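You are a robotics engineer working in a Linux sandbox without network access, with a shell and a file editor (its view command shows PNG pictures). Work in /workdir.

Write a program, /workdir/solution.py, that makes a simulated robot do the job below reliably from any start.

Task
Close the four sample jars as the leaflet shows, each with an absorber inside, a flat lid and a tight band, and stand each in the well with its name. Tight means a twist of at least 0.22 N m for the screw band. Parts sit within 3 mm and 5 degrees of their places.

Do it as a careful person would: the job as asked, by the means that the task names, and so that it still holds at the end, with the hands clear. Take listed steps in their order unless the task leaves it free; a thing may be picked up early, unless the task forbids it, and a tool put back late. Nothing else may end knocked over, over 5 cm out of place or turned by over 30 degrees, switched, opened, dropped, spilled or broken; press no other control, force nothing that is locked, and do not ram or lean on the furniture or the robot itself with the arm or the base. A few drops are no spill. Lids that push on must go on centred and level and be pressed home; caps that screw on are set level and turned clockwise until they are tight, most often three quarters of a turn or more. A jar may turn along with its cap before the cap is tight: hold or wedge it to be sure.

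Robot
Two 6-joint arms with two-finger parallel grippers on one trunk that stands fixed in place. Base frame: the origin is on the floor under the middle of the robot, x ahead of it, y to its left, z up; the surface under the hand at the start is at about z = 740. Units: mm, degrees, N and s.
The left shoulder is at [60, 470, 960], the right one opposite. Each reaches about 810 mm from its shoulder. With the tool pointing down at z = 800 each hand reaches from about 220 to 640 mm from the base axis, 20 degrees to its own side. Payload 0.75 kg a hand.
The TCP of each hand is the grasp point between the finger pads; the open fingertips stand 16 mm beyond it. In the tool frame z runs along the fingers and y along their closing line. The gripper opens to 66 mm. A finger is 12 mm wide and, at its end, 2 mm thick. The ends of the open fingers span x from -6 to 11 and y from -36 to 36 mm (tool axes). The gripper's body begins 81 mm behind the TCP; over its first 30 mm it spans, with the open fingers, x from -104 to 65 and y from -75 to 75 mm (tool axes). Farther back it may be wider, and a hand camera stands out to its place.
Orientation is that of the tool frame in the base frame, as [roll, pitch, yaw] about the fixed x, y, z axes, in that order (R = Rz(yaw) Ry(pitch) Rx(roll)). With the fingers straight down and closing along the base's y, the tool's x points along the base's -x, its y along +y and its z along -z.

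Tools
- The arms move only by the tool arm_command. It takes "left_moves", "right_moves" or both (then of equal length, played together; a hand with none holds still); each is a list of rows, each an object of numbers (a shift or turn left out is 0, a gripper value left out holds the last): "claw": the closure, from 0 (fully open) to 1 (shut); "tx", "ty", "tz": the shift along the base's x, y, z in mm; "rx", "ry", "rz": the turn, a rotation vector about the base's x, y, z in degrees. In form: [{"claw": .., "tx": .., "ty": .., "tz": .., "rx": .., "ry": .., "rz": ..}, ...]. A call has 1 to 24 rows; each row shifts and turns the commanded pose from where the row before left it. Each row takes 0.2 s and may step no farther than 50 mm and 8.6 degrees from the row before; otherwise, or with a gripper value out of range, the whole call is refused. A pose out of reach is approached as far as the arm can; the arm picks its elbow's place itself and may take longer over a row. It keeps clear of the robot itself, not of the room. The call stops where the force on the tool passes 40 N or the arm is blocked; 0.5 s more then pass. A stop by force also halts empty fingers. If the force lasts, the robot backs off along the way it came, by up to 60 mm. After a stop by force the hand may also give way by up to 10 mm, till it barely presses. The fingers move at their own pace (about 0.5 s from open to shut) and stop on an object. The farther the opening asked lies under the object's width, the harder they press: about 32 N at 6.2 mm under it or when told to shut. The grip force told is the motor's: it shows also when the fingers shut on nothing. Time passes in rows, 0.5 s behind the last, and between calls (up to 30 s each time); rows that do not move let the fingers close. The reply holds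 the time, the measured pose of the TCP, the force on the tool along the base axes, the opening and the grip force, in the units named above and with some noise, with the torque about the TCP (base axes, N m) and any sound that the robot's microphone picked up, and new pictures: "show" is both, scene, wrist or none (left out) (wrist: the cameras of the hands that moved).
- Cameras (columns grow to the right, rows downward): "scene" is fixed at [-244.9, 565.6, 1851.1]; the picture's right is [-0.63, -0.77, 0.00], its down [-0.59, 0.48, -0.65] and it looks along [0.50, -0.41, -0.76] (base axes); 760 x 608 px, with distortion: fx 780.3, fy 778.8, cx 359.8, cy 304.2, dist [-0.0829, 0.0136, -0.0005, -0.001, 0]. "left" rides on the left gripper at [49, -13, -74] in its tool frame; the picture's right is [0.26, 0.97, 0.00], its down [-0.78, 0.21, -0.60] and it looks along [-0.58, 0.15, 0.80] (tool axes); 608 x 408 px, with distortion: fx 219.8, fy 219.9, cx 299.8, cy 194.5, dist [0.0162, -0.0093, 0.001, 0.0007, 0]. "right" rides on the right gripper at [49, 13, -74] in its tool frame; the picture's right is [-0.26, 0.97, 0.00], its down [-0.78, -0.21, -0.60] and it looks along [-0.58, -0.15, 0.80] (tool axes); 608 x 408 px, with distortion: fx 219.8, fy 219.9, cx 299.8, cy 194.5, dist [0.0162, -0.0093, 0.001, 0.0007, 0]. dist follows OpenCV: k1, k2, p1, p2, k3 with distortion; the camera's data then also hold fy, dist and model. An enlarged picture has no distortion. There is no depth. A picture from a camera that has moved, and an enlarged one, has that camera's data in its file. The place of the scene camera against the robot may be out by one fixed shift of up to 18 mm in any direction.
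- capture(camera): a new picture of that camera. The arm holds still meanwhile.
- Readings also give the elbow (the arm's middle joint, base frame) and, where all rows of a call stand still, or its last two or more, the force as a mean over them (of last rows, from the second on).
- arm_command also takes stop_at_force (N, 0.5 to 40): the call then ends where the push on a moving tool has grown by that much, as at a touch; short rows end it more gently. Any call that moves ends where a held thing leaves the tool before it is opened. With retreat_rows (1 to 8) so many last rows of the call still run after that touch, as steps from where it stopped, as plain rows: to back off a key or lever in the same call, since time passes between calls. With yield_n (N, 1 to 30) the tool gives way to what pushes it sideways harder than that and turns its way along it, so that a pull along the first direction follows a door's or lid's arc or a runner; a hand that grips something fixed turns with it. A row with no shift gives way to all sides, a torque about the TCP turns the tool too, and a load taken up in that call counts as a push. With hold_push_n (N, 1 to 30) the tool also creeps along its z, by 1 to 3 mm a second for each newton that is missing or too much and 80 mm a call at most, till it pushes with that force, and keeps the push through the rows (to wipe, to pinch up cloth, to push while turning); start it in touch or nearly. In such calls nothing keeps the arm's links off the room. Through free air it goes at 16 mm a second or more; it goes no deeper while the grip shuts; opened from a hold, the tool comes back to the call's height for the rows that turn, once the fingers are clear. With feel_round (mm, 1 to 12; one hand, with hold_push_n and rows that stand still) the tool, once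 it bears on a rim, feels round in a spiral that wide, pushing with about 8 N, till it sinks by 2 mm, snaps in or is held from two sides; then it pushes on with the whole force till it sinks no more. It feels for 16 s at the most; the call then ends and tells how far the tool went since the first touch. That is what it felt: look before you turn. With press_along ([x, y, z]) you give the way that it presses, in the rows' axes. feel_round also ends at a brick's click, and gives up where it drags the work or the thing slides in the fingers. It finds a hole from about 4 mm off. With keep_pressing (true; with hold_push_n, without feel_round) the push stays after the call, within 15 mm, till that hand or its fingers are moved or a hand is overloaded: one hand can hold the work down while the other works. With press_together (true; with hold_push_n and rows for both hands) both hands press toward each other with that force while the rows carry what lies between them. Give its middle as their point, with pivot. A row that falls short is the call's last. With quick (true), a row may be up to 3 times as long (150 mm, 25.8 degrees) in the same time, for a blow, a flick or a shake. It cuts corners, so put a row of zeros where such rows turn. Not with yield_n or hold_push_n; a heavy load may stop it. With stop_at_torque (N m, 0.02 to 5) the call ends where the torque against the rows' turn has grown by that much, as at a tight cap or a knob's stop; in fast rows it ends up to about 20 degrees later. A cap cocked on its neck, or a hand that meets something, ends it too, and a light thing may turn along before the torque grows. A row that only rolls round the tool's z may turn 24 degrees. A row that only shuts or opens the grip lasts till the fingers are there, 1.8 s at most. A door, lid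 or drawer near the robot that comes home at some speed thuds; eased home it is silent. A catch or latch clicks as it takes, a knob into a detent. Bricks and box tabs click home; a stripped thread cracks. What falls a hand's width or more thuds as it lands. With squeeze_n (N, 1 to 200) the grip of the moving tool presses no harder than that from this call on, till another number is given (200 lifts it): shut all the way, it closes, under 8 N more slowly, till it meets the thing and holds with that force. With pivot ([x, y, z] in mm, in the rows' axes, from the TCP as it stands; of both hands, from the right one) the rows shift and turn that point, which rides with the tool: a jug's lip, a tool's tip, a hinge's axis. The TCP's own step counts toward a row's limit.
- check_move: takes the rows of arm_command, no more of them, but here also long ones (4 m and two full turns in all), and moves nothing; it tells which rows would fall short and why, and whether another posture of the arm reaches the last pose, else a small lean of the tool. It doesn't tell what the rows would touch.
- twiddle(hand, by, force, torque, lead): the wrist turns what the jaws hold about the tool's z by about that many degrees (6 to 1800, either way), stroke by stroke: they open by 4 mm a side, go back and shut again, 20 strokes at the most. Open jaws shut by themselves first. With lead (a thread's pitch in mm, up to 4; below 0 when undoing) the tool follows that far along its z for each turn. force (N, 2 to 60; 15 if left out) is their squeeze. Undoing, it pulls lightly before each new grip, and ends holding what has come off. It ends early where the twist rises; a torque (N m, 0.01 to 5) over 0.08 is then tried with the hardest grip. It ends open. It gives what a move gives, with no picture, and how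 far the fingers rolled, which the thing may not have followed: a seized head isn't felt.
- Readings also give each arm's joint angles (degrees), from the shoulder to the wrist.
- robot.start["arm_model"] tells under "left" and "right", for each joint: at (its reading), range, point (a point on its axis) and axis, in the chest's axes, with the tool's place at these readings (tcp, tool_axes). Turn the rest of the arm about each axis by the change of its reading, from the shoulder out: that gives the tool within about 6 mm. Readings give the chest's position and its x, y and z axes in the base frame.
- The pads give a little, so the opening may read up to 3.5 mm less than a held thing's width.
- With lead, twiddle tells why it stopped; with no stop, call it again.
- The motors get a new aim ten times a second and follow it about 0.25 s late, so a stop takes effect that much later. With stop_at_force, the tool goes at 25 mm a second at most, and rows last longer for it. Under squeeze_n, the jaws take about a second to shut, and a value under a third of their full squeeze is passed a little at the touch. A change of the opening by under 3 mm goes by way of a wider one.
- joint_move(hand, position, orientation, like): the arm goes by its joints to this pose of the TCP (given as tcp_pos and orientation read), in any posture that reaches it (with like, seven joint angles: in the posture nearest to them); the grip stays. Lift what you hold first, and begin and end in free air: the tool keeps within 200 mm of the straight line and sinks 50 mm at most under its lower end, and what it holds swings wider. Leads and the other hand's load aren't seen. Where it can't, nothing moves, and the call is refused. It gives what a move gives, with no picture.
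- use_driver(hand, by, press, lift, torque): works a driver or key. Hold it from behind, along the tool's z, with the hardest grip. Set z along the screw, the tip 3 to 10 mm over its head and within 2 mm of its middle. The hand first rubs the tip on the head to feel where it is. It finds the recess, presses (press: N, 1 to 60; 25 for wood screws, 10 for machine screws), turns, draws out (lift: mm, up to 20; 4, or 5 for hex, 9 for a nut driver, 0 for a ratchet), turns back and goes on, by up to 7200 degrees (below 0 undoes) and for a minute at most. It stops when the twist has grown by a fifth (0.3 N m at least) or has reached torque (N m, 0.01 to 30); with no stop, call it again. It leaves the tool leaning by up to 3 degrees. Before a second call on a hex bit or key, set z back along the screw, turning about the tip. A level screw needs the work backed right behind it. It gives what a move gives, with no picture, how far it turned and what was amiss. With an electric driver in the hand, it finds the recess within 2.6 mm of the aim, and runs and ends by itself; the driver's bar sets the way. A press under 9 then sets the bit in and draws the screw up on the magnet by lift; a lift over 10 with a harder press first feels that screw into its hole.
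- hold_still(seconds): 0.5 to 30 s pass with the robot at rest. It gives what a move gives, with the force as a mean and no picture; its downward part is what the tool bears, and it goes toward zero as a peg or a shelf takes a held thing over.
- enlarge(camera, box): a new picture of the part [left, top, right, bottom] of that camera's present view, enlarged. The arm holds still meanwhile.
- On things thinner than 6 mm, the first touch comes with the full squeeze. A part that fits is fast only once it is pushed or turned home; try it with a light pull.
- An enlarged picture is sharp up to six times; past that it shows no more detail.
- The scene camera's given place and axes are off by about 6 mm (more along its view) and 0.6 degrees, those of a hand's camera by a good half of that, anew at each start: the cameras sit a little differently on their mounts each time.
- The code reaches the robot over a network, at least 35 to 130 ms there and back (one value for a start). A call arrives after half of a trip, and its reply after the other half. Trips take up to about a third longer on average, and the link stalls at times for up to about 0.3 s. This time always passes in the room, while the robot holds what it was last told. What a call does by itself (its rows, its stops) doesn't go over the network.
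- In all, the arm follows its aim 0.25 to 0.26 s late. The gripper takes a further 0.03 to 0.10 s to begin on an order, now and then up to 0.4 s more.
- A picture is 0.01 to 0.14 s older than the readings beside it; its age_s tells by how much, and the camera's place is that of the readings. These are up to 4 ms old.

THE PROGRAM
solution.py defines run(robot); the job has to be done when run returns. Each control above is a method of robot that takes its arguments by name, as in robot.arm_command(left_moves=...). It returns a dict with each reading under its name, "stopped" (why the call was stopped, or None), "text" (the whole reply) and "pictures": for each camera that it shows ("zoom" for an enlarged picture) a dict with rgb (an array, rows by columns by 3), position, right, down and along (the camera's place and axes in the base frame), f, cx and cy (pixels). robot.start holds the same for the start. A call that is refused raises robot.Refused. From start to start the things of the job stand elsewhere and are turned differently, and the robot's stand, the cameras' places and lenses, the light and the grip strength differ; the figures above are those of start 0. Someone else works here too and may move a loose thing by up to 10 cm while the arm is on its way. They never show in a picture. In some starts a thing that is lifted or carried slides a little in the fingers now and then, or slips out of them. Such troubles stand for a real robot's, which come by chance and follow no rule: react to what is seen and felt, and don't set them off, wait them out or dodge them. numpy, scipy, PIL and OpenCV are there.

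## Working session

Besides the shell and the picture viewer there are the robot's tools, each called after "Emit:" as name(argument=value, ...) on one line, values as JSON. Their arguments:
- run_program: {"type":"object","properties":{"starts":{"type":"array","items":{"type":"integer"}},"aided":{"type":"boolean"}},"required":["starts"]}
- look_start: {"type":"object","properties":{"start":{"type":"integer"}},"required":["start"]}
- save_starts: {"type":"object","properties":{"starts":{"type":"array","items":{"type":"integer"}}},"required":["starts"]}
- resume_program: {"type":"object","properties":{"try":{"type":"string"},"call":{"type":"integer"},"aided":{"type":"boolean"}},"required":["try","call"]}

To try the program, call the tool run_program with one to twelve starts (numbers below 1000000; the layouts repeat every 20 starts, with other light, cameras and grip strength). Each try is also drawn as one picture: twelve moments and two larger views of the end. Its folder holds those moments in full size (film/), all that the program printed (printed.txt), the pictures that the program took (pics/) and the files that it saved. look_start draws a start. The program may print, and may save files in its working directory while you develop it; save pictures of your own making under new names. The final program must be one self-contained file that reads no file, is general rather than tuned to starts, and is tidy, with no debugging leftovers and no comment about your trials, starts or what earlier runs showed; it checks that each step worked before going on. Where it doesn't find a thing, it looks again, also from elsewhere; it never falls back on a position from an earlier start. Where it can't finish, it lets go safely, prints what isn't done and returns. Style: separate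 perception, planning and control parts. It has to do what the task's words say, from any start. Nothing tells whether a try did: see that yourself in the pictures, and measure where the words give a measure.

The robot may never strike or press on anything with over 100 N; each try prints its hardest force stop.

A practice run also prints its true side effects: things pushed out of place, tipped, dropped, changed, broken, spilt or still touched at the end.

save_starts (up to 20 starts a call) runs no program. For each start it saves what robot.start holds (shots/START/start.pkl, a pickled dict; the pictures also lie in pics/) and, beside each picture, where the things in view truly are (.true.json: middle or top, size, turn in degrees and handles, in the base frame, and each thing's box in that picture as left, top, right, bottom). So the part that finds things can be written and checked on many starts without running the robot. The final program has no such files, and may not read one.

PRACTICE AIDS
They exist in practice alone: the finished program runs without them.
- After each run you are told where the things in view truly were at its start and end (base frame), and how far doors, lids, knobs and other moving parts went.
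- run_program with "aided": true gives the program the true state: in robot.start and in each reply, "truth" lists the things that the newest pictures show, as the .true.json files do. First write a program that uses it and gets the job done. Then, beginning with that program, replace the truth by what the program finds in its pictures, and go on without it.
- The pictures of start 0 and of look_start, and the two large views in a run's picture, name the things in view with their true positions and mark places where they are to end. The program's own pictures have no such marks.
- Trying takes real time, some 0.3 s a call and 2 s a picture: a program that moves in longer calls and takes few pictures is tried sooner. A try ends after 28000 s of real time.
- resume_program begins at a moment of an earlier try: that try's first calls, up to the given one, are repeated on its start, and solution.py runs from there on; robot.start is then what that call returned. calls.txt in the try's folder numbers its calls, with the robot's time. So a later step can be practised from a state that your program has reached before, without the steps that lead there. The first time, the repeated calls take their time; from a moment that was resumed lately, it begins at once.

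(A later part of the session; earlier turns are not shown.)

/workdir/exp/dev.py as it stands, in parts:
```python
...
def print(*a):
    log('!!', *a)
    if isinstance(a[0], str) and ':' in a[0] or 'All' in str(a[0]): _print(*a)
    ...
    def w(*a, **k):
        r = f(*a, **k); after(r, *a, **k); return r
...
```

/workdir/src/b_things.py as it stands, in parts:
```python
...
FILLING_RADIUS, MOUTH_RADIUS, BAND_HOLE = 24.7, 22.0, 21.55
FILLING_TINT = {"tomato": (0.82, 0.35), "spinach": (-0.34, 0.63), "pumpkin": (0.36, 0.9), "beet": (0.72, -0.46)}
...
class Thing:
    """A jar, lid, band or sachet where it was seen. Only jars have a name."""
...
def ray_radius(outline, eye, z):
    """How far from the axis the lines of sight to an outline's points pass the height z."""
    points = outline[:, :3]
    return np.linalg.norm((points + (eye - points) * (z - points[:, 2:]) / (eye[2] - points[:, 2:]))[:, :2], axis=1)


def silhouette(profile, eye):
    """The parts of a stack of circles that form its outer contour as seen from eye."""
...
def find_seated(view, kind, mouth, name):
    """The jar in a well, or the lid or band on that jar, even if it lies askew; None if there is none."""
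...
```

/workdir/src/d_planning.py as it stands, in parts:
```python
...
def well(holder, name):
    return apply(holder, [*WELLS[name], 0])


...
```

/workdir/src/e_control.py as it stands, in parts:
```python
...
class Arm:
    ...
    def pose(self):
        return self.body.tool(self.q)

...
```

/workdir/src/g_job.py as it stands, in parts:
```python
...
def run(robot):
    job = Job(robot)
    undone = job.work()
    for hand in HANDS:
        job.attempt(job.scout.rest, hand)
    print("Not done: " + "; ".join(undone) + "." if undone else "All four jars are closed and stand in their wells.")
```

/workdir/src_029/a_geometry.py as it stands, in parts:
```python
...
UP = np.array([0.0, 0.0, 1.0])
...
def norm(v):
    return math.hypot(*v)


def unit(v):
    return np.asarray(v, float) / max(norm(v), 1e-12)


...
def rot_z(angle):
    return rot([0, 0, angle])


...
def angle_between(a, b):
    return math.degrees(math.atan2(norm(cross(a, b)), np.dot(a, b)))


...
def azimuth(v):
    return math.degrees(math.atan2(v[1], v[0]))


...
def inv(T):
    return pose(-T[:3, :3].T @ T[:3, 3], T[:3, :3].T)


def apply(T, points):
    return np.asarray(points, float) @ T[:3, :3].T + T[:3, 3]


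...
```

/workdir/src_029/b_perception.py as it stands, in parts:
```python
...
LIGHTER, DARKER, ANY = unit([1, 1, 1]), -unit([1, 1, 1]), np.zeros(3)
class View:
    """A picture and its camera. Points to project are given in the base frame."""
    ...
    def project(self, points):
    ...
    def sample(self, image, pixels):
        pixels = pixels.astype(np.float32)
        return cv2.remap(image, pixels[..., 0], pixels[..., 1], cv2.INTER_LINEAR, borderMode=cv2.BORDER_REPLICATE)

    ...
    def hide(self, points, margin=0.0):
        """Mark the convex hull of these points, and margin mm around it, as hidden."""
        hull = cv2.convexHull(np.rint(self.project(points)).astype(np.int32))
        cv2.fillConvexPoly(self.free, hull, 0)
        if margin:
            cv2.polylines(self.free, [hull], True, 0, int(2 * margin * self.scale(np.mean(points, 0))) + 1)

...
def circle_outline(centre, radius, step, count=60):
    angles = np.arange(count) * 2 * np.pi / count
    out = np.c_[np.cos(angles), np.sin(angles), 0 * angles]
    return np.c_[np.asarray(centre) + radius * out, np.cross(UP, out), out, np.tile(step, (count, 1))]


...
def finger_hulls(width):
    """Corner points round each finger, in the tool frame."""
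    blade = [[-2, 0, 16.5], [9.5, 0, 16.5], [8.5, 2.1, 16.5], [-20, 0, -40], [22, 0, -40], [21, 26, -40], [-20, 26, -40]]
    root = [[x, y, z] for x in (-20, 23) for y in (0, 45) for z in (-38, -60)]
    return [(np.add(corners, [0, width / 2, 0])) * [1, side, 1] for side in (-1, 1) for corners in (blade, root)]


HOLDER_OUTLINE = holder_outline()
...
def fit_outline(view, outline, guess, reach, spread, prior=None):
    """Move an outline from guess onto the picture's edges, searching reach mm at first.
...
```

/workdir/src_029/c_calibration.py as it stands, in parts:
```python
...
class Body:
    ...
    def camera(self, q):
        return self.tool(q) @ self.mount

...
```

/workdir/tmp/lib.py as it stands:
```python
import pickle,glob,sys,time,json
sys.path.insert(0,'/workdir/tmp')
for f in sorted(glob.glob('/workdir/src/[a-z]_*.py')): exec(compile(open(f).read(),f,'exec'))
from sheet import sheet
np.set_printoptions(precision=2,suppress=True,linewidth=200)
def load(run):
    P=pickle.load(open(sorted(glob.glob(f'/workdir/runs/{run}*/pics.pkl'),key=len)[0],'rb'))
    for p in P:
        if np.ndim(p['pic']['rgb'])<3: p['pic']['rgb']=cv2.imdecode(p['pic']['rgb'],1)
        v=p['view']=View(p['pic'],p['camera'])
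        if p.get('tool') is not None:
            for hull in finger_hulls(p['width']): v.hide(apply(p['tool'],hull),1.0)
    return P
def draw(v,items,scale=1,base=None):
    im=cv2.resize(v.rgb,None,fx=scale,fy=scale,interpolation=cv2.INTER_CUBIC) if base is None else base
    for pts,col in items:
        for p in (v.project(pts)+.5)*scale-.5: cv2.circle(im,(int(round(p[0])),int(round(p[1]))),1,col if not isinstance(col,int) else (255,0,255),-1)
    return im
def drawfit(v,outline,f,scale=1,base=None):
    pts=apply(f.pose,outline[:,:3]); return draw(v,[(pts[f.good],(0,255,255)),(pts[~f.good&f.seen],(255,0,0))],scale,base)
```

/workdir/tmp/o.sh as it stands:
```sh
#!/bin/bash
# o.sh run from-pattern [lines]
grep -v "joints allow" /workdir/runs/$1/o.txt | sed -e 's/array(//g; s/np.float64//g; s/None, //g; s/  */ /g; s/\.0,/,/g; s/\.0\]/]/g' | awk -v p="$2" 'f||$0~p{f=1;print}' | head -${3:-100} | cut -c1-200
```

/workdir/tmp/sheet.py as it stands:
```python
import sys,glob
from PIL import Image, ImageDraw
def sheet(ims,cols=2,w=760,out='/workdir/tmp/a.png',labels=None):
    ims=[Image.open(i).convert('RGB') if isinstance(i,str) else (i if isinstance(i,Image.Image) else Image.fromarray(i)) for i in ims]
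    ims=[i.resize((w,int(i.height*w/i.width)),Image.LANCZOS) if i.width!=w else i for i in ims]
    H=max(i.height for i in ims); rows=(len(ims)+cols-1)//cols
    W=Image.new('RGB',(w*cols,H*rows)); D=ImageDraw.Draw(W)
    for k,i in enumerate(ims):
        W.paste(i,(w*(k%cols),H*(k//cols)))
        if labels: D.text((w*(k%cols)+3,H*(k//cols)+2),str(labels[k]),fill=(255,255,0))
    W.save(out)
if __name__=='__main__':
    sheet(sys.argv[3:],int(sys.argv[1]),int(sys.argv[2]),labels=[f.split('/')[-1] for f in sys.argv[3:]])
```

```bash
cd /workdir; tmp/o.sh 032_start101 "pic 102 " 66 | sed -e "s/'tilt', //; s/'q', /q/" | grep -v "holder\|^pic" | cut -c1-140; cd tmp; cat > t12.py <<'EOF'
from lib import *
P=load('032_start101')
for i in (105,110,115,120):
    p=P[i]; r=P[i+1]['release']; h=Thing('lid',p['tool']@inv(r['tool'])@r['held'])
    print(i,'lid axis',h.axis,'tool z',p['tool'][:3,2],'-> ',r['tool'][:3,2],'y',p['tool'][:3,1],r['tool'][:3,1], 'tcp',p['tool'][:3,3],r['tool'][:3,3])
print(P[105]['truth'][:3])
EOF
python t12.py
```

```text
 seated ('lid', [432.5, 30.4, 810.8]), 7.1, q0.95) TRUE ([427, 29, 809], -72, 8)
 grip 66.0 -> 65.6 at [439.39 22.62 851.08] lean 4 F [ 17.8 -21.4 -0.1] q [ 50. 53. 45. -1. 79. -14.]
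 refit ('lid', [432.3, 31. , 810.8]), 7.1, q0.95) moved [-0.2 0.5 -0. ] TRUE ([427, 29, 809], -72, 8)
 trim [-0.4 0.81 -0.09] F [-16. 20.1 -1.7]
 grip 0.0 -> 51.0 at [433.41 29.28 823.28] lean 3 F [-8.5 8.7 0. ] q [ 51. 54. 49. -1. 75. -14.]
 refit ('lid', [433.4, 30.8, 819.1]), 6.8, q0.89) moved [ 1.1 -0.2 0.6] TRUE ([427, 29, 817], -71, 8)
 held ('lid', [433.4, 30.8, 819.1]), 6.8, q0.89) in tool [ 1.77 0.87 11.82] w 51.0
 trim [0.22 0.21 0.54] F [ 3.8 -6.3 -1.1]
 RELEASE left lid [436.72, 29.56, 815.57] tilt 0.4 TRUE ([431, 28, 814], -72, 8) ([429, 25, 779], -23, 0) [2, 3, 35]
 grip 59.7 -> 60.0 at [436.63 28.57 827.13] lean 10 F [ 12.7 -16.2 0.1] q [ 50. 48. 60. -0. 63. -15.]
 seated ('lid', [436.8, 29.4, 811.1]), 4.3, q0.98) TRUE ([431, 28, 809], -71, 4)
 grip 66.0 -> 65.8 at [437.91 23.99 844.95] lean 7 F [-1.1 2.5 3.7] q [ 49. 52. 49. 3. 75. -61.]
 refit ('lid', [436.7, 29.9, 811.6]), 3.8, q0.93) moved [-0. 0.5 0.5] TRUE ([431, 28, 809], -71, 4)
 trim [ 0.28 -0.6 -0.15] F [ 10. -11.4 2.1]
 grip 0.0 -> 51.5 at [435.76 28.12 822.33] lean 6 F [ 3.4 -3.5 0.4] q [ 49. 52. 53. 3. 71. -62.]
 refit ('lid', [436.9, 30.4, 820.4]), 4.8, q0.91) moved [-0. 0.3 0.5] TRUE ([431, 28, 818], -71, 5)
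 held ('lid', [436.9, 30.4, 820.4]), 4.8, q0.91) in tool [ 3.26 -0.08 9.93] w 51.5
 trim [ 0.09 -0.01 2.04] F [ 11.5 -12. -0.8]
 RELEASE left lid [436.92, 29.77, 816.87] tilt 0.8 TRUE ([432, 27, 814], -71, 5) ([429, 24, 779], -26, 0) [3, 3, 35]
 grip 60.2 -> 59.9 at [435.94 28.21 827.36] lean 12 F [ 0. 0.2 -2.8] q [ 48. 49. 58. 7. 65. -65.]
 seated ('lid', [435.7, 28.2, 810.4]), 4.4, q0.95) TRUE ([430, 27, 809], -72, 5)
 grip 66.0 -> 65.9 at [434.89 23.36 842.73] lean 6 F [-9.5 10.3 2. ] q [ 50. 52. 50. 2. 74. -61.]
 refit ('lid', [435.9, 28.9, 811.5]), 3.8, q0.95) moved [0.2 0.7 1.1] TRUE ([430, 27, 809], -72, 5)
 trim [ 0.37 -0.86 -0.42] F [-1.1 1.3 1.2]
 grip 0.0 -> 50.7 at [434.56 27.12 823.42] lean 6 F [-5.8 5.9 0.4] q [ 49. 52. 53. 2. 71. -61.]
 refit ('lid', [435.5, 29.8, 821.5]), 4.1, q0.94) moved [0.1 0.4 0.5] TRUE ([430, 27, 819], -71, 4)
 held ('lid', [435.5, 29.8, 821.5]), 4.1, q0.94) in tool [ 3.69 0.03 11.11] w 50.7
 trim [-0.05 0.25 -0. ] F [ 18.1 -18.1 1.4]
 RELEASE left lid [436.69, 29.91, 814.69] tilt 1.0 TRUE ([431, 27, 812], -71, 1) ([430, 23, 779], -25, 0) [1, 4, 33]
 grip 60.1 -> 60.1 at [435.48 28.22 826.68] lean 11 F [-1.2 1.5 -3.1] q [ 48. 49. 59. 6. 65. -64.]
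 seated ('lid', [439.8, 28.8, 810.9]), 7.5, q1.0) TRUE ([434, 27, 809], -68, 7)
 grip 66.0 -> 66.1 at [435.92 26.5 842.89] lean 17 F [-5.9 7.5 2.5] q [ 56. 50. 54. -19. 71. 72.]
 refit ('lid', [439.6, 28.1, 811.5]), 6.8, q0.96) moved [-0.2 -0.7 0.6] TRUE ([434, 27, 809], -68, 7)
 trim [-0.4 0.19 0.21] F [ 5.9 -10.5 3.8]
 grip 0.0 -> 50.8 at [439.05 27.84 822.85] lean 17 F [ 3.8 -8.7 3.1] q [ 56. 51. 56. -19. 68. 72.]
 refit ('lid', [437.2, 29.1, 820.7]), 7, q0.95) moved [-0.2 -0.2 0.3] TRUE ([432, 28, 818], -68, 7)
 held ('lid', [437.2, 29.1, 820.7]), 7, q0.95) in tool [ 2.88 -0.12 10.65] w 50.7
 trim [ 0.22 0.11 -0.32] F [-2.8 5.9 -1.2]
105 lid axis [ 0.06 -0.1   0.99] tool z [ 0.02 -0.04 -1.  ] ->  [ 0.09 -0.14 -0.99] y [ 0.87  0.5  -0.  ] [0.87 0.49 0.01] tcp [433.28  29.26 830.96] [435.8   29.24 827.51]
110 lid axis [-0.02 -0.08  1.  ] tool z [ 0.   -0.11 -0.99] ->  [-0.   -0.2  -0.98] y [ 0.97 -0.26  0.03] [ 0.97 -0.25  0.05] tcp [436.11  28.29 830.63] [436.22  28.61 827.24]
115 lid axis [-0.02 -0.07  1.  ] tool z [ 0.01 -0.11 -0.99] ->  [ 0.   -0.19 -0.98] y [ 0.97 -0.26  0.04] [ 0.97 -0.25  0.05] tcp [434.42  27.51 832.92] [435.67  28.53 826.27]
120 lid axis [-0.12 -0.04  0.99] tool z [ 0.27  0.07 -0.96] ->  [ 0.16  0.03 -0.99] y [-0.25  0.97 -0.  ] [-0.25  0.97 -0.01] tcp [436.91  29.12 831.78] [437.54  28.67 825.58]
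[{'name': 'jar holder', 'centre': [411.0, 80.0, 753.0], 'size': [180.0, 190.0, 26.0], 'yaw': 70.0, 'tilt': 0, 'foot_top_z': [740.0, 766.0]}, {'name': 'tomato jar', 'centre': [346.0, 55.0, 779.0], 'size': [56.0, 56.0, 58.0], 'yaw': 23.0, 'tilt': 0, 'foot_top_z': [750.0, 808.0]}, {'name': 'small absorber sachet', 'centre': [378.0, 137.0, 787.0], 'size': [26.0, 28.0, 6.0], 'yaw': -30.0, 'tilt': 180, 'foot_top_z': [784.0, 790.0]}]
```

```bash
cd /workdir/tmp; cat > t13.py <<'EOF'
# dataset: jar close-ups with the local frame offset of that hand
from lib import *
from multiprocessing import Pool
def tr(truth,kind,pos,lim=14):
    c=[k for k in truth if k['name'].endswith(kind)]
    k=min(c,key=lambda k:norm(np.array(k['centre'])-pos),default=None)
    return None if k is None or norm(np.array(k['centre'][:2])-pos[:2])>lim else k
def one(run):
    P=load(run); offs={}; out=[]
    for i,p in enumerate(P):
        if 'release' in p and p['release']['kind'] in('lid','band') and P[i-1]['tag'].endswith('check_hold'):
            r=p['release']; h=P[i-1]; kind=r['kind']; pos=(h['tool']@inv(r['tool'])@r['held'])[:3,3]
            J=tr(h['truth'],' jar',pos,20)
            for x,t in((pos,h['truth']),(r['held'][:3,3],r['truth'])):
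                A=tr(t,kind,x)
                if A and J and abs(A['centre'][2]-x[2])<14: offs.setdefault((p['hand'],J['name']),[]).append(x-A['centre']-[0,0,2.3 if kind=='lid' else 7])
        if p['tag'].endswith('examine/look_in') and p['tag'].startswith(('add_lid','add_band')):
            J=tr(p['truth'],' jar',p['target'],20); A=tr(p['truth'],'lid',p['target']); B=tr(p['truth'],'band',p['target'])
            if J and A and not B and A['tilt']<1:
                t=find_seated(p['view'],'lid',p['target']-34*UP,None)
                if t and t.quality>.85: offs.setdefault((p['hand'],J['name']),[]).append(t.position-A['centre']-[0,0,2.3])
    for i,p in enumerate(P):
        if p['tag'].endswith('examine/look_in') and p['hand']=='right':
            J=tr(p['truth'],' jar',p['target'],20)
            if J and not tr(p['truth'],'lid',p['target'],20) and not tr(p['truth'],'band',p['target'],20):
                o=offs.get((p['hand'],J['name']))
                if o and len(o)>=3:
                    H=tr(p['truth'],'holder',p['target'],200); name=J['name'].split()[0]
                    p.pop('view'); w=dict(P[i+1]); w.pop('view')
                    out.append(dict(run=run[-3:],i=i,p=p,wide=w,name=name,off=np.median(o,0)*.5+np.mean(o,0)*.5,sd=np.std(o,0),n=len(o),true=np.array(J['centre']),H=H))
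    return out
if __name__=='__main__':
    R=sum(Pool(2).map(one,[f'032_start{s}' for s in (100,101,102,103,104,106,107,108)]),[])
    pickle.dump(R,open('t13.pkl','wb'))
    for r in R: print(r['run'],r['i'],r['name'],r['n'],r['off'].round(1),r['sd'].round(1))
EOF
time python t13.py; ls -la t13.pkl
```

```text
100 80 beet 4 [6.  3.  0.1] [0.4 0.4 0.5]
100 84 pumpkin 6 [ 6.6  2.9 -0.2] [0.3 0.4 0.1]
100 92 tomato 4 [6.5 2.6 0.1] [0.1 0.2 0.2]
100 101 beet 4 [6.  3.  0.1] [0.4 0.4 0.5]
100 107 beet 4 [6.  3.  0.1] [0.4 0.4 0.5]
101 71 beet 6 [5.5 1.3 1.8] [0.2 0.3 0.2]
101 79 spinach 5 [4.7 1.1 1.2] [0.2 0.4 0.2]
101 94 pumpkin 5 [4.9 0.8 1.8] [0.4 0.3 0.2]
101 124 tomato 4 [5.1 0.5 1.4] [0.4 0.5 0.6]
102 74 beet 5 [ 1.4  1.5 -0.8] [0.4 0.6 0.8]
102 76 spinach 4 [ 1.5  0.4 -1. ] [0.3 0.1 0.5]
102 84 pumpkin 6 [ 2.7  1.7 -0.3] [0.1 0.3 0.3]
102 92 tomato 4 [ 2.4  0.4 -1.2] [0.4 0.2 0.5]
102 103 beet 5 [ 1.4  1.5 -0.8] [0.4 0.6 0.8]
103 85 spinach 6 [2.4 0.3 0.2] [0.2 0.4 0.3]
103 93 tomato 4 [2.8 0.1 0.6] [0.5 0.1 0.1]
103 101 beet 6 [ 2.8 -0.3  0.1] [0.2 0.3 0.2]
103 109 pumpkin 6 [2.7 0.3 0.4] [0.5 0.3 0.3]
104 100 tomato 4 [0.5 5.8 0.9] [0.3 0.3 0.2]
104 103 tomato 4 [0.5 5.8 0.9] [0.3 0.3 0.2]
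104 125 spinach 5 [1.3 5.9 0.1] [0.2 0.3 0.1]
104 140 beet 6 [1.2 5.5 0.1] [0.4 0.3 0.5]
106 86 spinach 4 [10.3  0.3  1.6] [0.3 0.5 0.3]
106 94 tomato 6 [10.3  0.9  1.9] [0.1 0.2 0.4]
106 102 beet 6 [9.3 0.  0.8] [0.3 0.3 0.3]
106 110 pumpkin 6 [9.2 0.5 1.8] [0.2 0.3 0.5]
107 84 pumpkin 6 [6.2 0.3 0.5] [0.3 0.3 0.2]
107 92 beet 4 [6.3 1.4 0.3] [0.1 0.2 0.2]
107 100 tomato 6 [5.5 0.1 0.4] [0.3 0.4 0.3]
107 108 spinach 6 [5.5 0.8 0.1] [0.2 0.3 0.3]
108 83 tomato 6 [-2.2  1.8 -0.4] [0.2 0.2 0.2]
108 91 pumpkin 6 [-2.1  2.1 -0.8] [0.3 0.3 0.3]
108 99 spinach 6 [-2.2  2.2 -0.8] [0.2 0.6 0.2]
108 107 beet 4 [-2.3  2.2 -1.2] [0.2 0.6 0.2]
-rw-r--r-- 1 agent agent 50959017 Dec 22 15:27 t13.pkl
real	0m14.802s
user	0m23.919s
sys	0m2.238s
```

```bash
cd /workdir/tmp; cat > t14.py <<'EOF'
from lib import *
D=pickle.load(open('t13.pkl','rb'))
def mk(p):
    v=View(p['pic'],p['camera'])
    for hull in finger_hulls(p['width']): v.hide(apply(p['tool'],hull),1.0)
    return v
for d in D: d['v']=mk(d['p']); d['ref']=d['true']+d['off']+[0,0,784.3-779]
def parts(jar,view,profile,fill=24.7):
    eye=apply(inv(jar.pose),view.camera[:3,3])
    red, blue = np.subtract(FILLING_TINT[jar.name], (0.12, 0.2)) * [1, -1]
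    filling = circle_outline((0, 0, 0), fill, unit((red + blue) / 3 - np.array([red, 0, blue])), 120)
    clear = (ray_radius(filling, eye, 23.7) < MOUTH_RADIUS) & (ray_radius(filling, eye, 13.0) < MOUTH_RADIUS + 0.5)
    return silhouette(profile,eye)+[filling[clear]]
if __name__=='__main__':
    # unwrapped average of the edge strength round circles, by angle from the line of sight
    ims=[];labs=[]
    for z,r0,r1 in ((23.7,19,31),(0,20,30),(8.7,24,32),(-12,24,32)):
        rows=[]
        for d in D[:34]:
            v=d['v']; az=azimuth(d['ref']-v.camera[:3,3])
            a=np.radians(az+np.arange(-130,131,1.0)); r=np.arange(r0,r1,0.1)
            pts=d['ref']+np.stack([r[:,None]*np.cos(a),r[:,None]*np.sin(a),0*r[:,None]*a+z],-1)
            rows.append(v.sample(v.rgb,v.project(pts)))
        if z==23.7: sheet(rows[:24],4,470,out='a.png',labels=[f"{d['run']} {d['i']} el {90-angle_between(d['v'].camera[:3,3]-d['ref'],UP):.0f}" for d in D])
EOF
python t14.py
```

```text
(no output)
```

View /workdir/tmp/a.png

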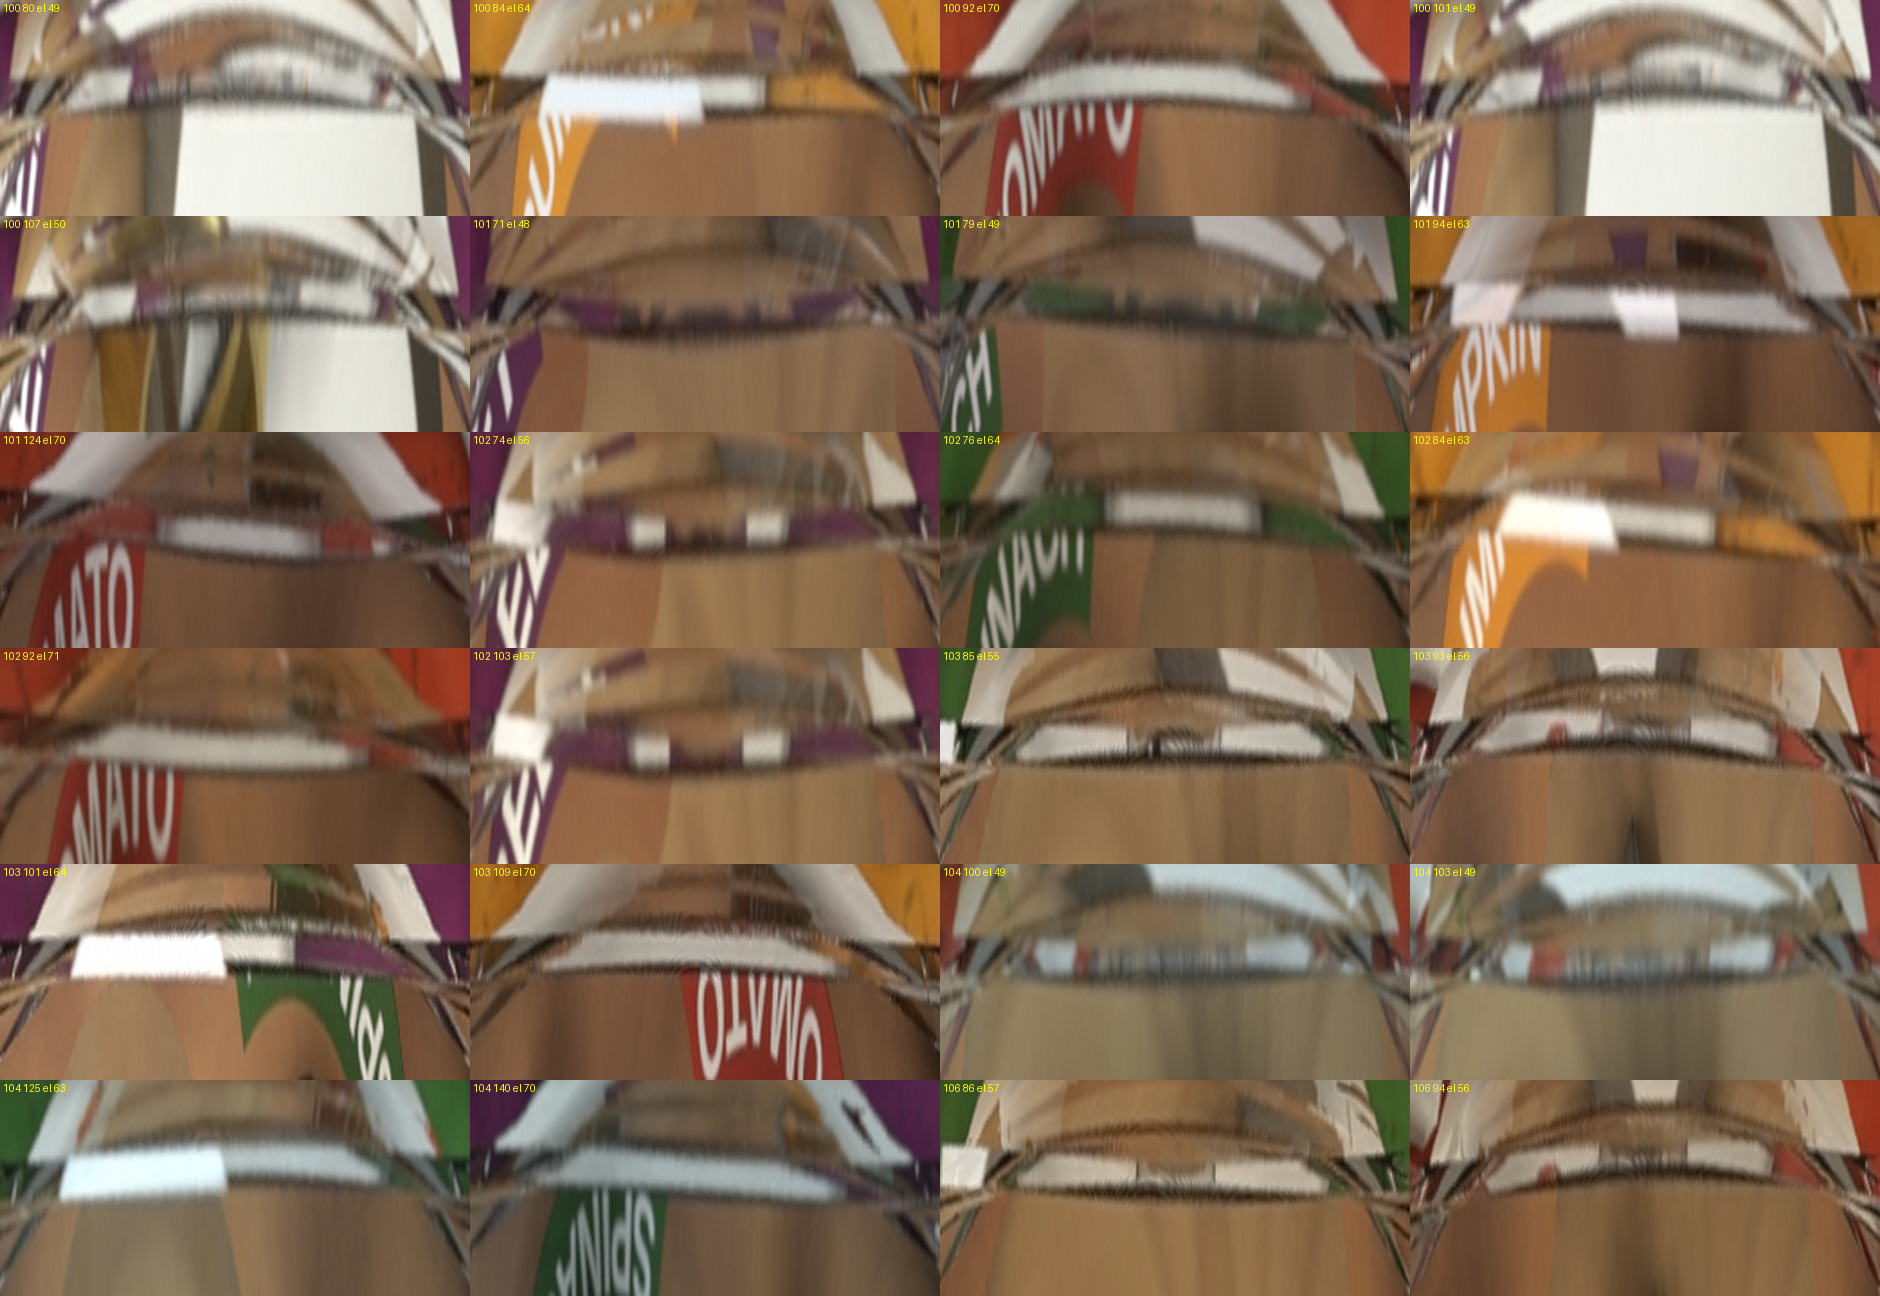

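```bash
cd /workdir/tmp; cat > t15.py <<'EOF'
from t14 import *
def fit(d,make,dz=0,sz=0.05,reach=3.0):
    v=d['v']; rng=np.random.default_rng(d['i']); g=pose(d['ref']+[*rng.normal(0,.8,2),dz]); T=g
    for rc in (reach,1.0):
        f=fit_outline(v,make(Thing('jar',T,d['name']),v),T,rc,[3,3,sz,.05,.05,.01],g); T=f.pose
    e=rot_z(-azimuth(d['ref']-v.camera[:3,3]))@(T[:3,3]-d['ref'])
    return np.r_[e,f.count/max(f.seen.sum(),.6*len(f.seen))]
def var(profile,pol,use,fill=24.7):
    def make(t,v):
        P=parts(t,v,profile,fill)
        for p in P[:-1]: p[:,9:]=pol
        return np.vstack([P[k] for k in use])
    return make
def rep(name,make,**k):
    E=np.array([fit(d,make,**k) for d in D]); print(f'{name:34s} mean',E.mean(0).round(2),'sd',E.std(0).round(2),'max',np.abs(E[:,:2]-E[:,:2].mean(0)).max(0).round(1),'qmin %.2f'%E[:,3].min()); return E
if __name__=='__main__':
    rep('current',thing_outline)
    Pf=[(25.2,23.7),(28,8.7),(28,-2),(28,-12),(28,-18)]
    rep('any cut',var(Pf,ANY,[0,1,2,3,5]))
    rep('lighter',var(Pf,LIGHTER,[0,1,2,3,5]))
    rep('lighter rim only',var(Pf,LIGHTER,[0]))
    rep('any rim only',var(Pf,ANY,[0]))
    rep('fill only',var(Pf,LIGHTER,[5]))
    rep('fill+rim',var(Pf,LIGHTER,[0,5]))
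    rep('fill+sides',var(Pf,LIGHTER,[1,2,3,5]))
    Pg=[(25.2,23.7),(27,18),(28,8.7),(28,-2),(28,-12),(28,-18)]
    rep('thread',var(Pg,LIGHTER,[0,1,2,3,4,6]))
    rep('thread z free',var(Pg,LIGHTER,[0,1,2,3,4,6]),sz=2)
EOF
python t15.py
```

```text
current                            mean [-0.23  0.06 -0.    0.69] sd [0.57 0.45 0.   0.13] max [1.2 1.6] qmin 0.30
any cut                            mean [-0.29  0.1  -0.    0.83] sd [0.55 0.33 0.   0.13] max [1.1 1. ] qmin 0.39
lighter                            mean [-0.17  0.15  0.    0.69] sd [0.88 0.39 0.   0.16] max [2.6 1. ] qmin 0.32
lighter rim only                   mean [-0.65  0.32  0.    0.74] sd [1.21 0.81 0.   0.16] max [2.5 2.2] qmin 0.43
any rim only                       mean [-0.61  0.2  -0.    0.89] sd [0.88 0.4  0.   0.1 ] max [2.1 1. ] qmin 0.59
fill only                          mean [-0.12  0.07 -0.    0.82] sd [0.61 0.31 0.   0.19] max [1.2 0.6] qmin 0.47
fill+rim                           mean [-0.17  0.1   0.    0.71] sd [0.87 0.43 0.   0.18] max [2.7 1.1] qmin 0.28
fill+sides                         mean [-0.13  0.1  -0.    0.76] sd [0.6  0.29 0.   0.14] max [1.2 0.6] qmin 0.48
thread                             mean [-0.11  0.09  0.    0.69] sd [0.75 0.34 0.   0.14] max [2.7 0.9] qmin 0.30
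thread z free                      mean [-0.49  0.08  0.34  0.69] sd [0.78 0.32 0.67 0.13] max [2.3 0.7] qmin 0.32
```

```bash
cd /workdir/tmp; cat > t16.py <<'EOF'
from t15 import *
Pf=[(25.2,23.7),(28,8.7),(28,-2),(28,-12),(28,-18)]
E=np.array([fit(d,var(Pf,ANY,[0,1,2,3,5])) for d in D]); F=np.array([fit(d,var(Pf,ANY,[5])) for d in D])
out=[]
for d,e,f in zip(D,E,F):
    if d['H'] is None: print(d['run'],d['i'],'no H'); continue
    w=mk(d['wide']); H=pose(np.array(d['H']['centre'])+[0,0,13]+d['off'],rot_z(d['H']['yaw']))
    for k in d['wide']['truth']:
        if k['name'].endswith(' jar'): w.hide(Thing('jar',pose(np.array(k['centre'])+d['off']+[0,0,5.3])).hull(),1.5)
    fh=fit_outline(w,HOLDER_OUTLINE,H,3.0,[8,8,2,.4,.4,4])
    R=rot_z(-azimuth(d['ref']-d['v'].camera[:3,3]))
    m=well(fh.pose,d['name']); g=R@(m+[0,0,18.3]-d['ref'])
    out.append(np.r_[e[:2],g])
    print(d['run'],d['i'],'el %.0f'%(90-angle_between(d['v'].camera[:3,3]-d['ref'],UP)),e.round(2),f.round(2),'well',g.round(1),fh.count,round(fh.support,2))
out=np.array(out); print(out.mean(0),out.std(0))
EOF
python t16.py
```

```text
100 80 el 49 [-0.49  0.11  0.    0.63] [-1.11 -0.12 -0.    0.48] well [-0.6 -1.   0.3] 55 0.9
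100 84 el 64 [ 0.51 -0.24  0.    0.82] [ 0.22  0.09 -0.    0.96] well [0.1 0.9 0.5] 141 0.89
100 92 el 70 [-0.82  0.27 -0.    0.9 ] [-0.45  0.27 -0.    0.91] well [-0.8  0.9  0.6] 141 0.87
100 101 el 49 [-0.73 -0.05 -0.    0.64] [-1.3  -0.28 -0.    0.48] well [-0.6 -1.   0.6] 62 0.86
100 107 el 50 [-1.15 -0.1   0.    0.71] [-0.98 -0.23 -0.    0.48] well [-0.5 -1.1  0.3] 62 0.85
101 71 el 48 [ 0.69 -0.3   0.    0.92] [ 0.68 -0.35 -0.    1.  ] well [ 0.6 -0.1 -0.5] 75 0.81
101 79 el 49 [0.04 0.51 0.   0.92] [-0.07  0.43 -0.    1.  ] well [0.4 0.2 0.4] 70 0.83
101 94 el 63 [-0.31  0.2  -0.    0.67] [ 0.44  0.55 -0.    0.57] well [ 0.5 -0.3  0.3] 150 0.84
101 124 el 70 [ 0.69  0.45 -0.    0.95] [ 0.84  0.46 -0.    1.  ] well [-0.1 -0.8  1.1] 136 0.97
102 74 el 56 [ 0.42 -0.38  0.    0.93] [ 0.38 -0.45 -0.    1.  ] well [ 0.3 -0.7  0.3] 57 0.6
102 76 el 64 [-0.78  0.13 -0.    0.93] [-0.76  0.12 -0.    1.  ] well [ 0.8 -0.2  0.1] 76 0.83
102 84 el 63 [0.23 0.47 0.   0.88] [0.12 0.54 0.   1.  ] well [-0.9 -0.6 -0.3] 133 0.74
102 92 el 71 [-1.44  1.08 -0.    0.39] [0.92 0.03 0.   0.83] well [ 0.6 -1.4  0.5] 139 0.87
102 103 el 57 [ 0.63 -0.3   0.    0.93] [ 0.62 -0.41 -0.    1.  ] well [ 0.7 -0.8  0.3] 61 0.61
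103 85 el 55 [-0.43 -0.02 -0.    0.73] [ 0.23  0.01 -0.    0.64] well [ 0.2 -0.1  0.2] 33 0.8
103 93 el 56 [-0.51  0.49  0.    0.75] [-0.46  0.35  0.    0.58] well [-1.2  0.1  0.4] 78 0.83
103 101 el 64 [-0.31  0.06  0.    0.96] [-0.34  0.15 -0.    1.  ] well [-0.2 -0.7  0.3] 85 0.86
103 109 el 70 [-0.31  0.29 -0.    0.92] [-0.25  0.29 -0.    0.89] well [0.5 0.8 0.5] 165 0.93
104 100 el 49 [ 0.49 -0.17  0.    0.66] [ 0.27 -0.11  0.    0.47] well [ 0.8 -0.9  0.5] 33 0.82
104 103 el 49 [-0.17 -0.32 -0.    0.64] [ 0.74 -0.57  0.    0.53] well [ 0.5 -1.2  0.5] 48 0.92
104 125 el 63 [-0.4  -0.44  0.    0.69] [-0.62 -0.1  -0.    0.75] well [-1.6 -1.2  0.3] 101 0.83
104 140 el 70 [-0.01  0.46 -0.    0.89] [ 0.21  0.37 -0.    0.62] well [0.1 0.2 0.4] 145 0.86
106 86 el 57 [-0.29  0.2  -0.    0.74] [ 0.39  0.24 -0.    0.71] well [ 1.  -0.5 -0. ] 34 0.83
106 94 el 56 [-0.63 -0.24 -0.    0.84] [-0.66 -0.25 -0.    0.88] well [ 0.3 -0.8 -0.2] 73 0.83
106 102 el 63 [-0.64  0.05 -0.    0.89] [-0.69  0.25 -0.    0.87] well [-0.6 -0.6  0.2] 76 0.86
106 110 el 70 [-0.64  0.13 -0.    0.87] [-0.33  0.07 -0.    0.89] well [ 0.   0.8 -0.5] 155 0.89
107 84 el 55 [-0.13 -0.22 -0.    0.7 ] [ 0.75 -0.42  0.    0.71] well [-0.8  0.5  0.7] 69 0.82
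107 92 el 64 [-1.12  0.24 -0.    0.91] [-0.83  0.21 -0.    0.9 ] well [-0.7  1.4  0.5] 155 0.83
107 100 el 63 [-0.11  0.08  0.    0.96] [-0.16  0.09 -0.    1.  ] well [0.1 0.9 0.3] 66 0.92
107 108 el 71 [-0.39  0.58 -0.    0.9 ] [-0.14  0.57 -0.    0.85] well [-1.   1.2  0.6] 133 0.84
108 83 el 49 [0.26 0.19 0.01 0.98] [0.24 0.14 0.   1.  ] well [0.5 0.3 0.3] 48 0.96
108 91 el 56 [-0.57  0.4   0.    0.93] [-0.59  0.38 -0.    0.96] well [-0.8  1.   0.2] 81 0.83
108 99 el 63 [-0.08 -0.09  0.    0.92] [-0.15 -0.02 -0.    1.  ] well [-1.3 -1.2  0.7] 143 0.96
108 107 el 71 [-1.27  0.02 -0.01  0.94] [-1.14  0.04 -0.    0.91] well [-0.9  0.4  0.2] 177 0.95
[-0.29  0.1  -0.12 -0.16  0.32] [0.55 0.33 0.7  0.8  0.32]
```

```bash
cd /workdir/tmp; cat > t17.py <<'EOF'
from lib import *
def tr(truth,kind,pos,lim=14):
    c=[k for k in truth if k['name'].endswith(kind)]
    k=min(c,key=lambda k:norm(np.array(k['centre'])-pos),default=None)
    return None if k is None or norm(np.array(k['centre'][:2])-pos[:2])>lim else k
rows=[]
for f in sorted(glob.glob('/workdir/runs/03[2-9]_*/pics.pkl')+glob.glob('/workdir/runs/04*_*/pics.pkl')):
    P=pickle.load(open(f,'rb'))
    for i,p in enumerate(P):
        if 'release' in p and p['release']['kind']=='band' and i+1<len(P):
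            r=p['release']; x=r['held'][:3,3]; B,L,J=[tr(r['truth'],k,x,20) for k in('band','lid',' jar')]
            if not(B and L and J): continue
            B2,L2,J2=[tr(P[i+1]['truth'],k,x,20) for k in('band','lid',' jar')]
            if not B2: continue
            c=lambda k:np.array(k['centre'])
            rows.append((norm((c(B)-c(J))[:2]),f"{f.split('/')[-2][-3:]} {p['hand']:5s} band-jar {(c(B)-c(J))[:2]} band-lid {(c(B)-c(L))[:2]} z {c(B)[2]} tilt {B['tilt']} jar tilt {J['tilt']} -> z {c(B2)[2]} tilt {B2['tilt']} band-jar {J2 and (c(B2)-c(J2))[:2]} lid-jar {J2 and L2 and (c(L2)-c(J2))[:2]} {'OK' if B2['tilt']<3 and c(B2)[2]<811 else ''}"))
for _,s in sorted(rows): print(s.replace('. ',' ').replace('.]',']').replace('.0',''))
EOF
python t17.py
```

```text
102 left  band-jar [0 0] band-lid [-1  1] z 818 tilt 0 jar tilt 0 -> z 809 tilt 0 band-jar [0 0] lid-jar [0 0] OK
103 right band-jar [0 0] band-lid [0 0] z 816 tilt 1 jar tilt 0 -> z 809 tilt 0 band-jar [0 0] lid-jar [0 0] OK
104 left  band-jar [0 0] band-lid [0 0] z 818 tilt 1 jar tilt 0 -> z 809 tilt 0 band-jar [0 0] lid-jar [0 0] OK
104 right band-jar [0 0] band-lid [0 0] z 818 tilt 0 jar tilt 0 -> z 809 tilt 0 band-jar [0 0] lid-jar [0 0] OK
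106 left  band-jar [0 0] band-lid [1 0] z 818 tilt 0 jar tilt 0 -> z 809 tilt 0 band-jar [0 0] lid-jar [-1  0] OK
107 right band-jar [0 0] band-lid [-1  1] z 820 tilt 0 jar tilt 0 -> z 809 tilt 0 band-jar [0 0] lid-jar [ 0 -1] OK
107 right band-jar [0 0] band-lid [0 1] z 820 tilt 0 jar tilt 0 -> z 812 tilt 10 band-jar [1 0] lid-jar [ 0 -1] 
100 right band-jar [1 0] band-lid [0 0] z 816 tilt 1 jar tilt 0 -> z 809 tilt 0 band-jar [0 0] lid-jar [1 0] OK
101 right band-jar [-1  0] band-lid [ 0 -1] z 818 tilt 0 jar tilt 0 -> z 809 tilt 0 band-jar [0 0] lid-jar [-1  1] OK
101 right band-jar [0 1] band-lid [0 1] z 815 tilt 2 jar tilt 0 -> z 809 tilt 0 band-jar [0 0] lid-jar [0 0] OK
101 right band-jar [1 0] band-lid [2 0] z 817 tilt 1 jar tilt 0 -> z 812 tilt 11 band-jar [ 1 -2] lid-jar [-1  0] 
102 left  band-jar [-1  0] band-lid [ 0 -1] z 817 tilt 0 jar tilt 0 -> z 809 tilt 0 band-jar [0 0] lid-jar [1 0] OK
102 right band-jar [0 1] band-lid [1 1] z 822 tilt 0 jar tilt 0 -> z 809 tilt 0 band-jar [0 0] lid-jar [ 0 -1] OK
103 left  band-jar [1 0] band-lid [2 0] z 818 tilt 1 jar tilt 0 -> z 812 tilt 9 band-jar [1 1] lid-jar [-1  0] 
103 right band-jar [ 0 -1] band-lid [ 1 -1] z 814 tilt 0 jar tilt 0 -> z 809 tilt 0 band-jar [0 0] lid-jar [-1  0] OK
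103 right band-jar [0 1] band-lid [1 1] z 818 tilt 0 jar tilt 0 -> z 812 tilt 9 band-jar [-1  2] lid-jar [-1  0] 
104 left  band-jar [0 1] band-lid [1 1] z 819 tilt 1 jar tilt 0 -> z 812 tilt 10 band-jar [1 1] lid-jar [-1  0] 
106 left  band-jar [0 1] band-lid [0 1] z 818 tilt 1 jar tilt 0 -> z 812 tilt 9 band-jar [1 1] lid-jar [-1  0] 
106 right band-jar [-1  0] band-lid [-1  0] z 818 tilt 0 jar tilt 0 -> z 809 tilt 0 band-jar [0 0] lid-jar [0 0] OK
107 left  band-jar [ 0 -1] band-lid [ 0 -1] z 819 tilt 2 jar tilt 0 -> z 812 tilt 9 band-jar [-2  0] lid-jar [0 0] 
107 left  band-jar [ 0 -1] band-lid [0 0] z 818 tilt 1 jar tilt 0 -> z 809 tilt 0 band-jar [0 0] lid-jar [ 0 -1] OK
107 left  band-jar [-1  0] band-lid [-1 -1] z 819 tilt 0 jar tilt 0 -> z 812 tilt 10 band-jar [-2  1] lid-jar [0 1] 
107 left  band-jar [-1  0] band-lid [0 0] z 817 tilt 0 jar tilt 0 -> z 809 tilt 0 band-jar [0 0] lid-jar [1 1] OK
108 right band-jar [0 1] band-lid [1 1] z 816 tilt 1 jar tilt 0 -> z 809 tilt 0 band-jar [0 0] lid-jar [-1  0] OK
108 right band-jar [0 1] band-lid [1 1] z 817 tilt 1 jar tilt 0 -> z 809 tilt 0 band-jar [0 0] lid-jar [0 0] OK
102 right band-jar [-1 -1] band-lid [-1 -1] z 817 tilt 1 jar tilt 0 -> z 812 tilt 8 band-jar [-2  0] lid-jar [0 0] 
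103 left  band-jar [ 1 -1] band-lid [ 1 -2] z 819 tilt 1 jar tilt 0 -> z 809 tilt 0 band-jar [0 0] lid-jar [-1  0] OK
104 right band-jar [-1  1] band-lid [0 0] z 816 tilt 0 jar tilt 0 -> z 812 tilt 8 band-jar [-2  2] lid-jar [-1  1] 
106 right band-jar [-1 -1] band-lid [-1  0] z 816 tilt 0 jar tilt 0 -> z 812 tilt 8 band-jar [-1 -1] lid-jar [ 0 -1] 
106 right band-jar [1 1] band-lid [0 0] z 815 tilt 0 jar tilt 0 -> z 809 tilt 0 band-jar [0 0] lid-jar [ 0 -1] OK
107 left  band-jar [ 1 -1] band-lid [ 2 -1] z 816 tilt 0 jar tilt 0 -> z 812 tilt 9 band-jar [ 0 -2] lid-jar [-1  0] 
107 left  band-jar [-1  1] band-lid [-1  2] z 819 tilt 1 jar tilt 0 -> z 812 tilt 11 band-jar [-1  1] lid-jar [0 0] 
107 right band-jar [1 1] band-lid [1 2] z 823 tilt 0 jar tilt 0 -> z 812 tilt 11 band-jar [2 0] lid-jar [0 0] 
108 right band-jar [1 1] band-lid [0 1] z 817 tilt 0 jar tilt 0 -> z 809 tilt 0 band-jar [0 0] lid-jar [-1  1] OK
101 left  band-jar [0 2] band-lid [0 1] z 818 tilt 1 jar tilt 0 -> z 812 tilt 8 band-jar [1 2] lid-jar [0 1] 
101 left  band-jar [-1  2] band-lid [-2  2] z 817 tilt 1 jar tilt 0 -> z 809 tilt 0 band-jar [0 0] lid-jar [0 0] OK
102 left  band-jar [ 1 -2] band-lid [ 0 -2] z 818 tilt 1 jar tilt 0 -> z 812 tilt 11 band-jar [-1 -2] lid-jar [0 0] 
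102 right band-jar [ 2 -1] band-lid [2 0] z 820 tilt 0 jar tilt 0 -> z 812 tilt 11 band-jar [ 2 -2] lid-jar [ 1 -1] 
103 left  band-jar [ 2 -1] band-lid [ 3 -2] z 819 tilt 1 jar tilt 0 -> z 812 tilt 9 band-jar [-1 -1] lid-jar [-1  0] 
103 left  band-jar [ 1 -3] band-lid [ 2 -3] z 818 tilt 1 jar tilt 0 -> z 811 tilt 22 band-jar [ 0 -5] lid-jar [0 0] 
104 right band-jar [ 1 -3] band-lid [ 0 -3] z 816 tilt 0 jar tilt 0 -> z 809 tilt 0 band-jar [0 0] lid-jar [0 1] OK
107 left  band-jar [ 1 -3] band-lid [ 2 -4] z 819 tilt 1 jar tilt 0 -> z 811 tilt 29 band-jar [ 2 -7] lid-jar [0 0] 
```

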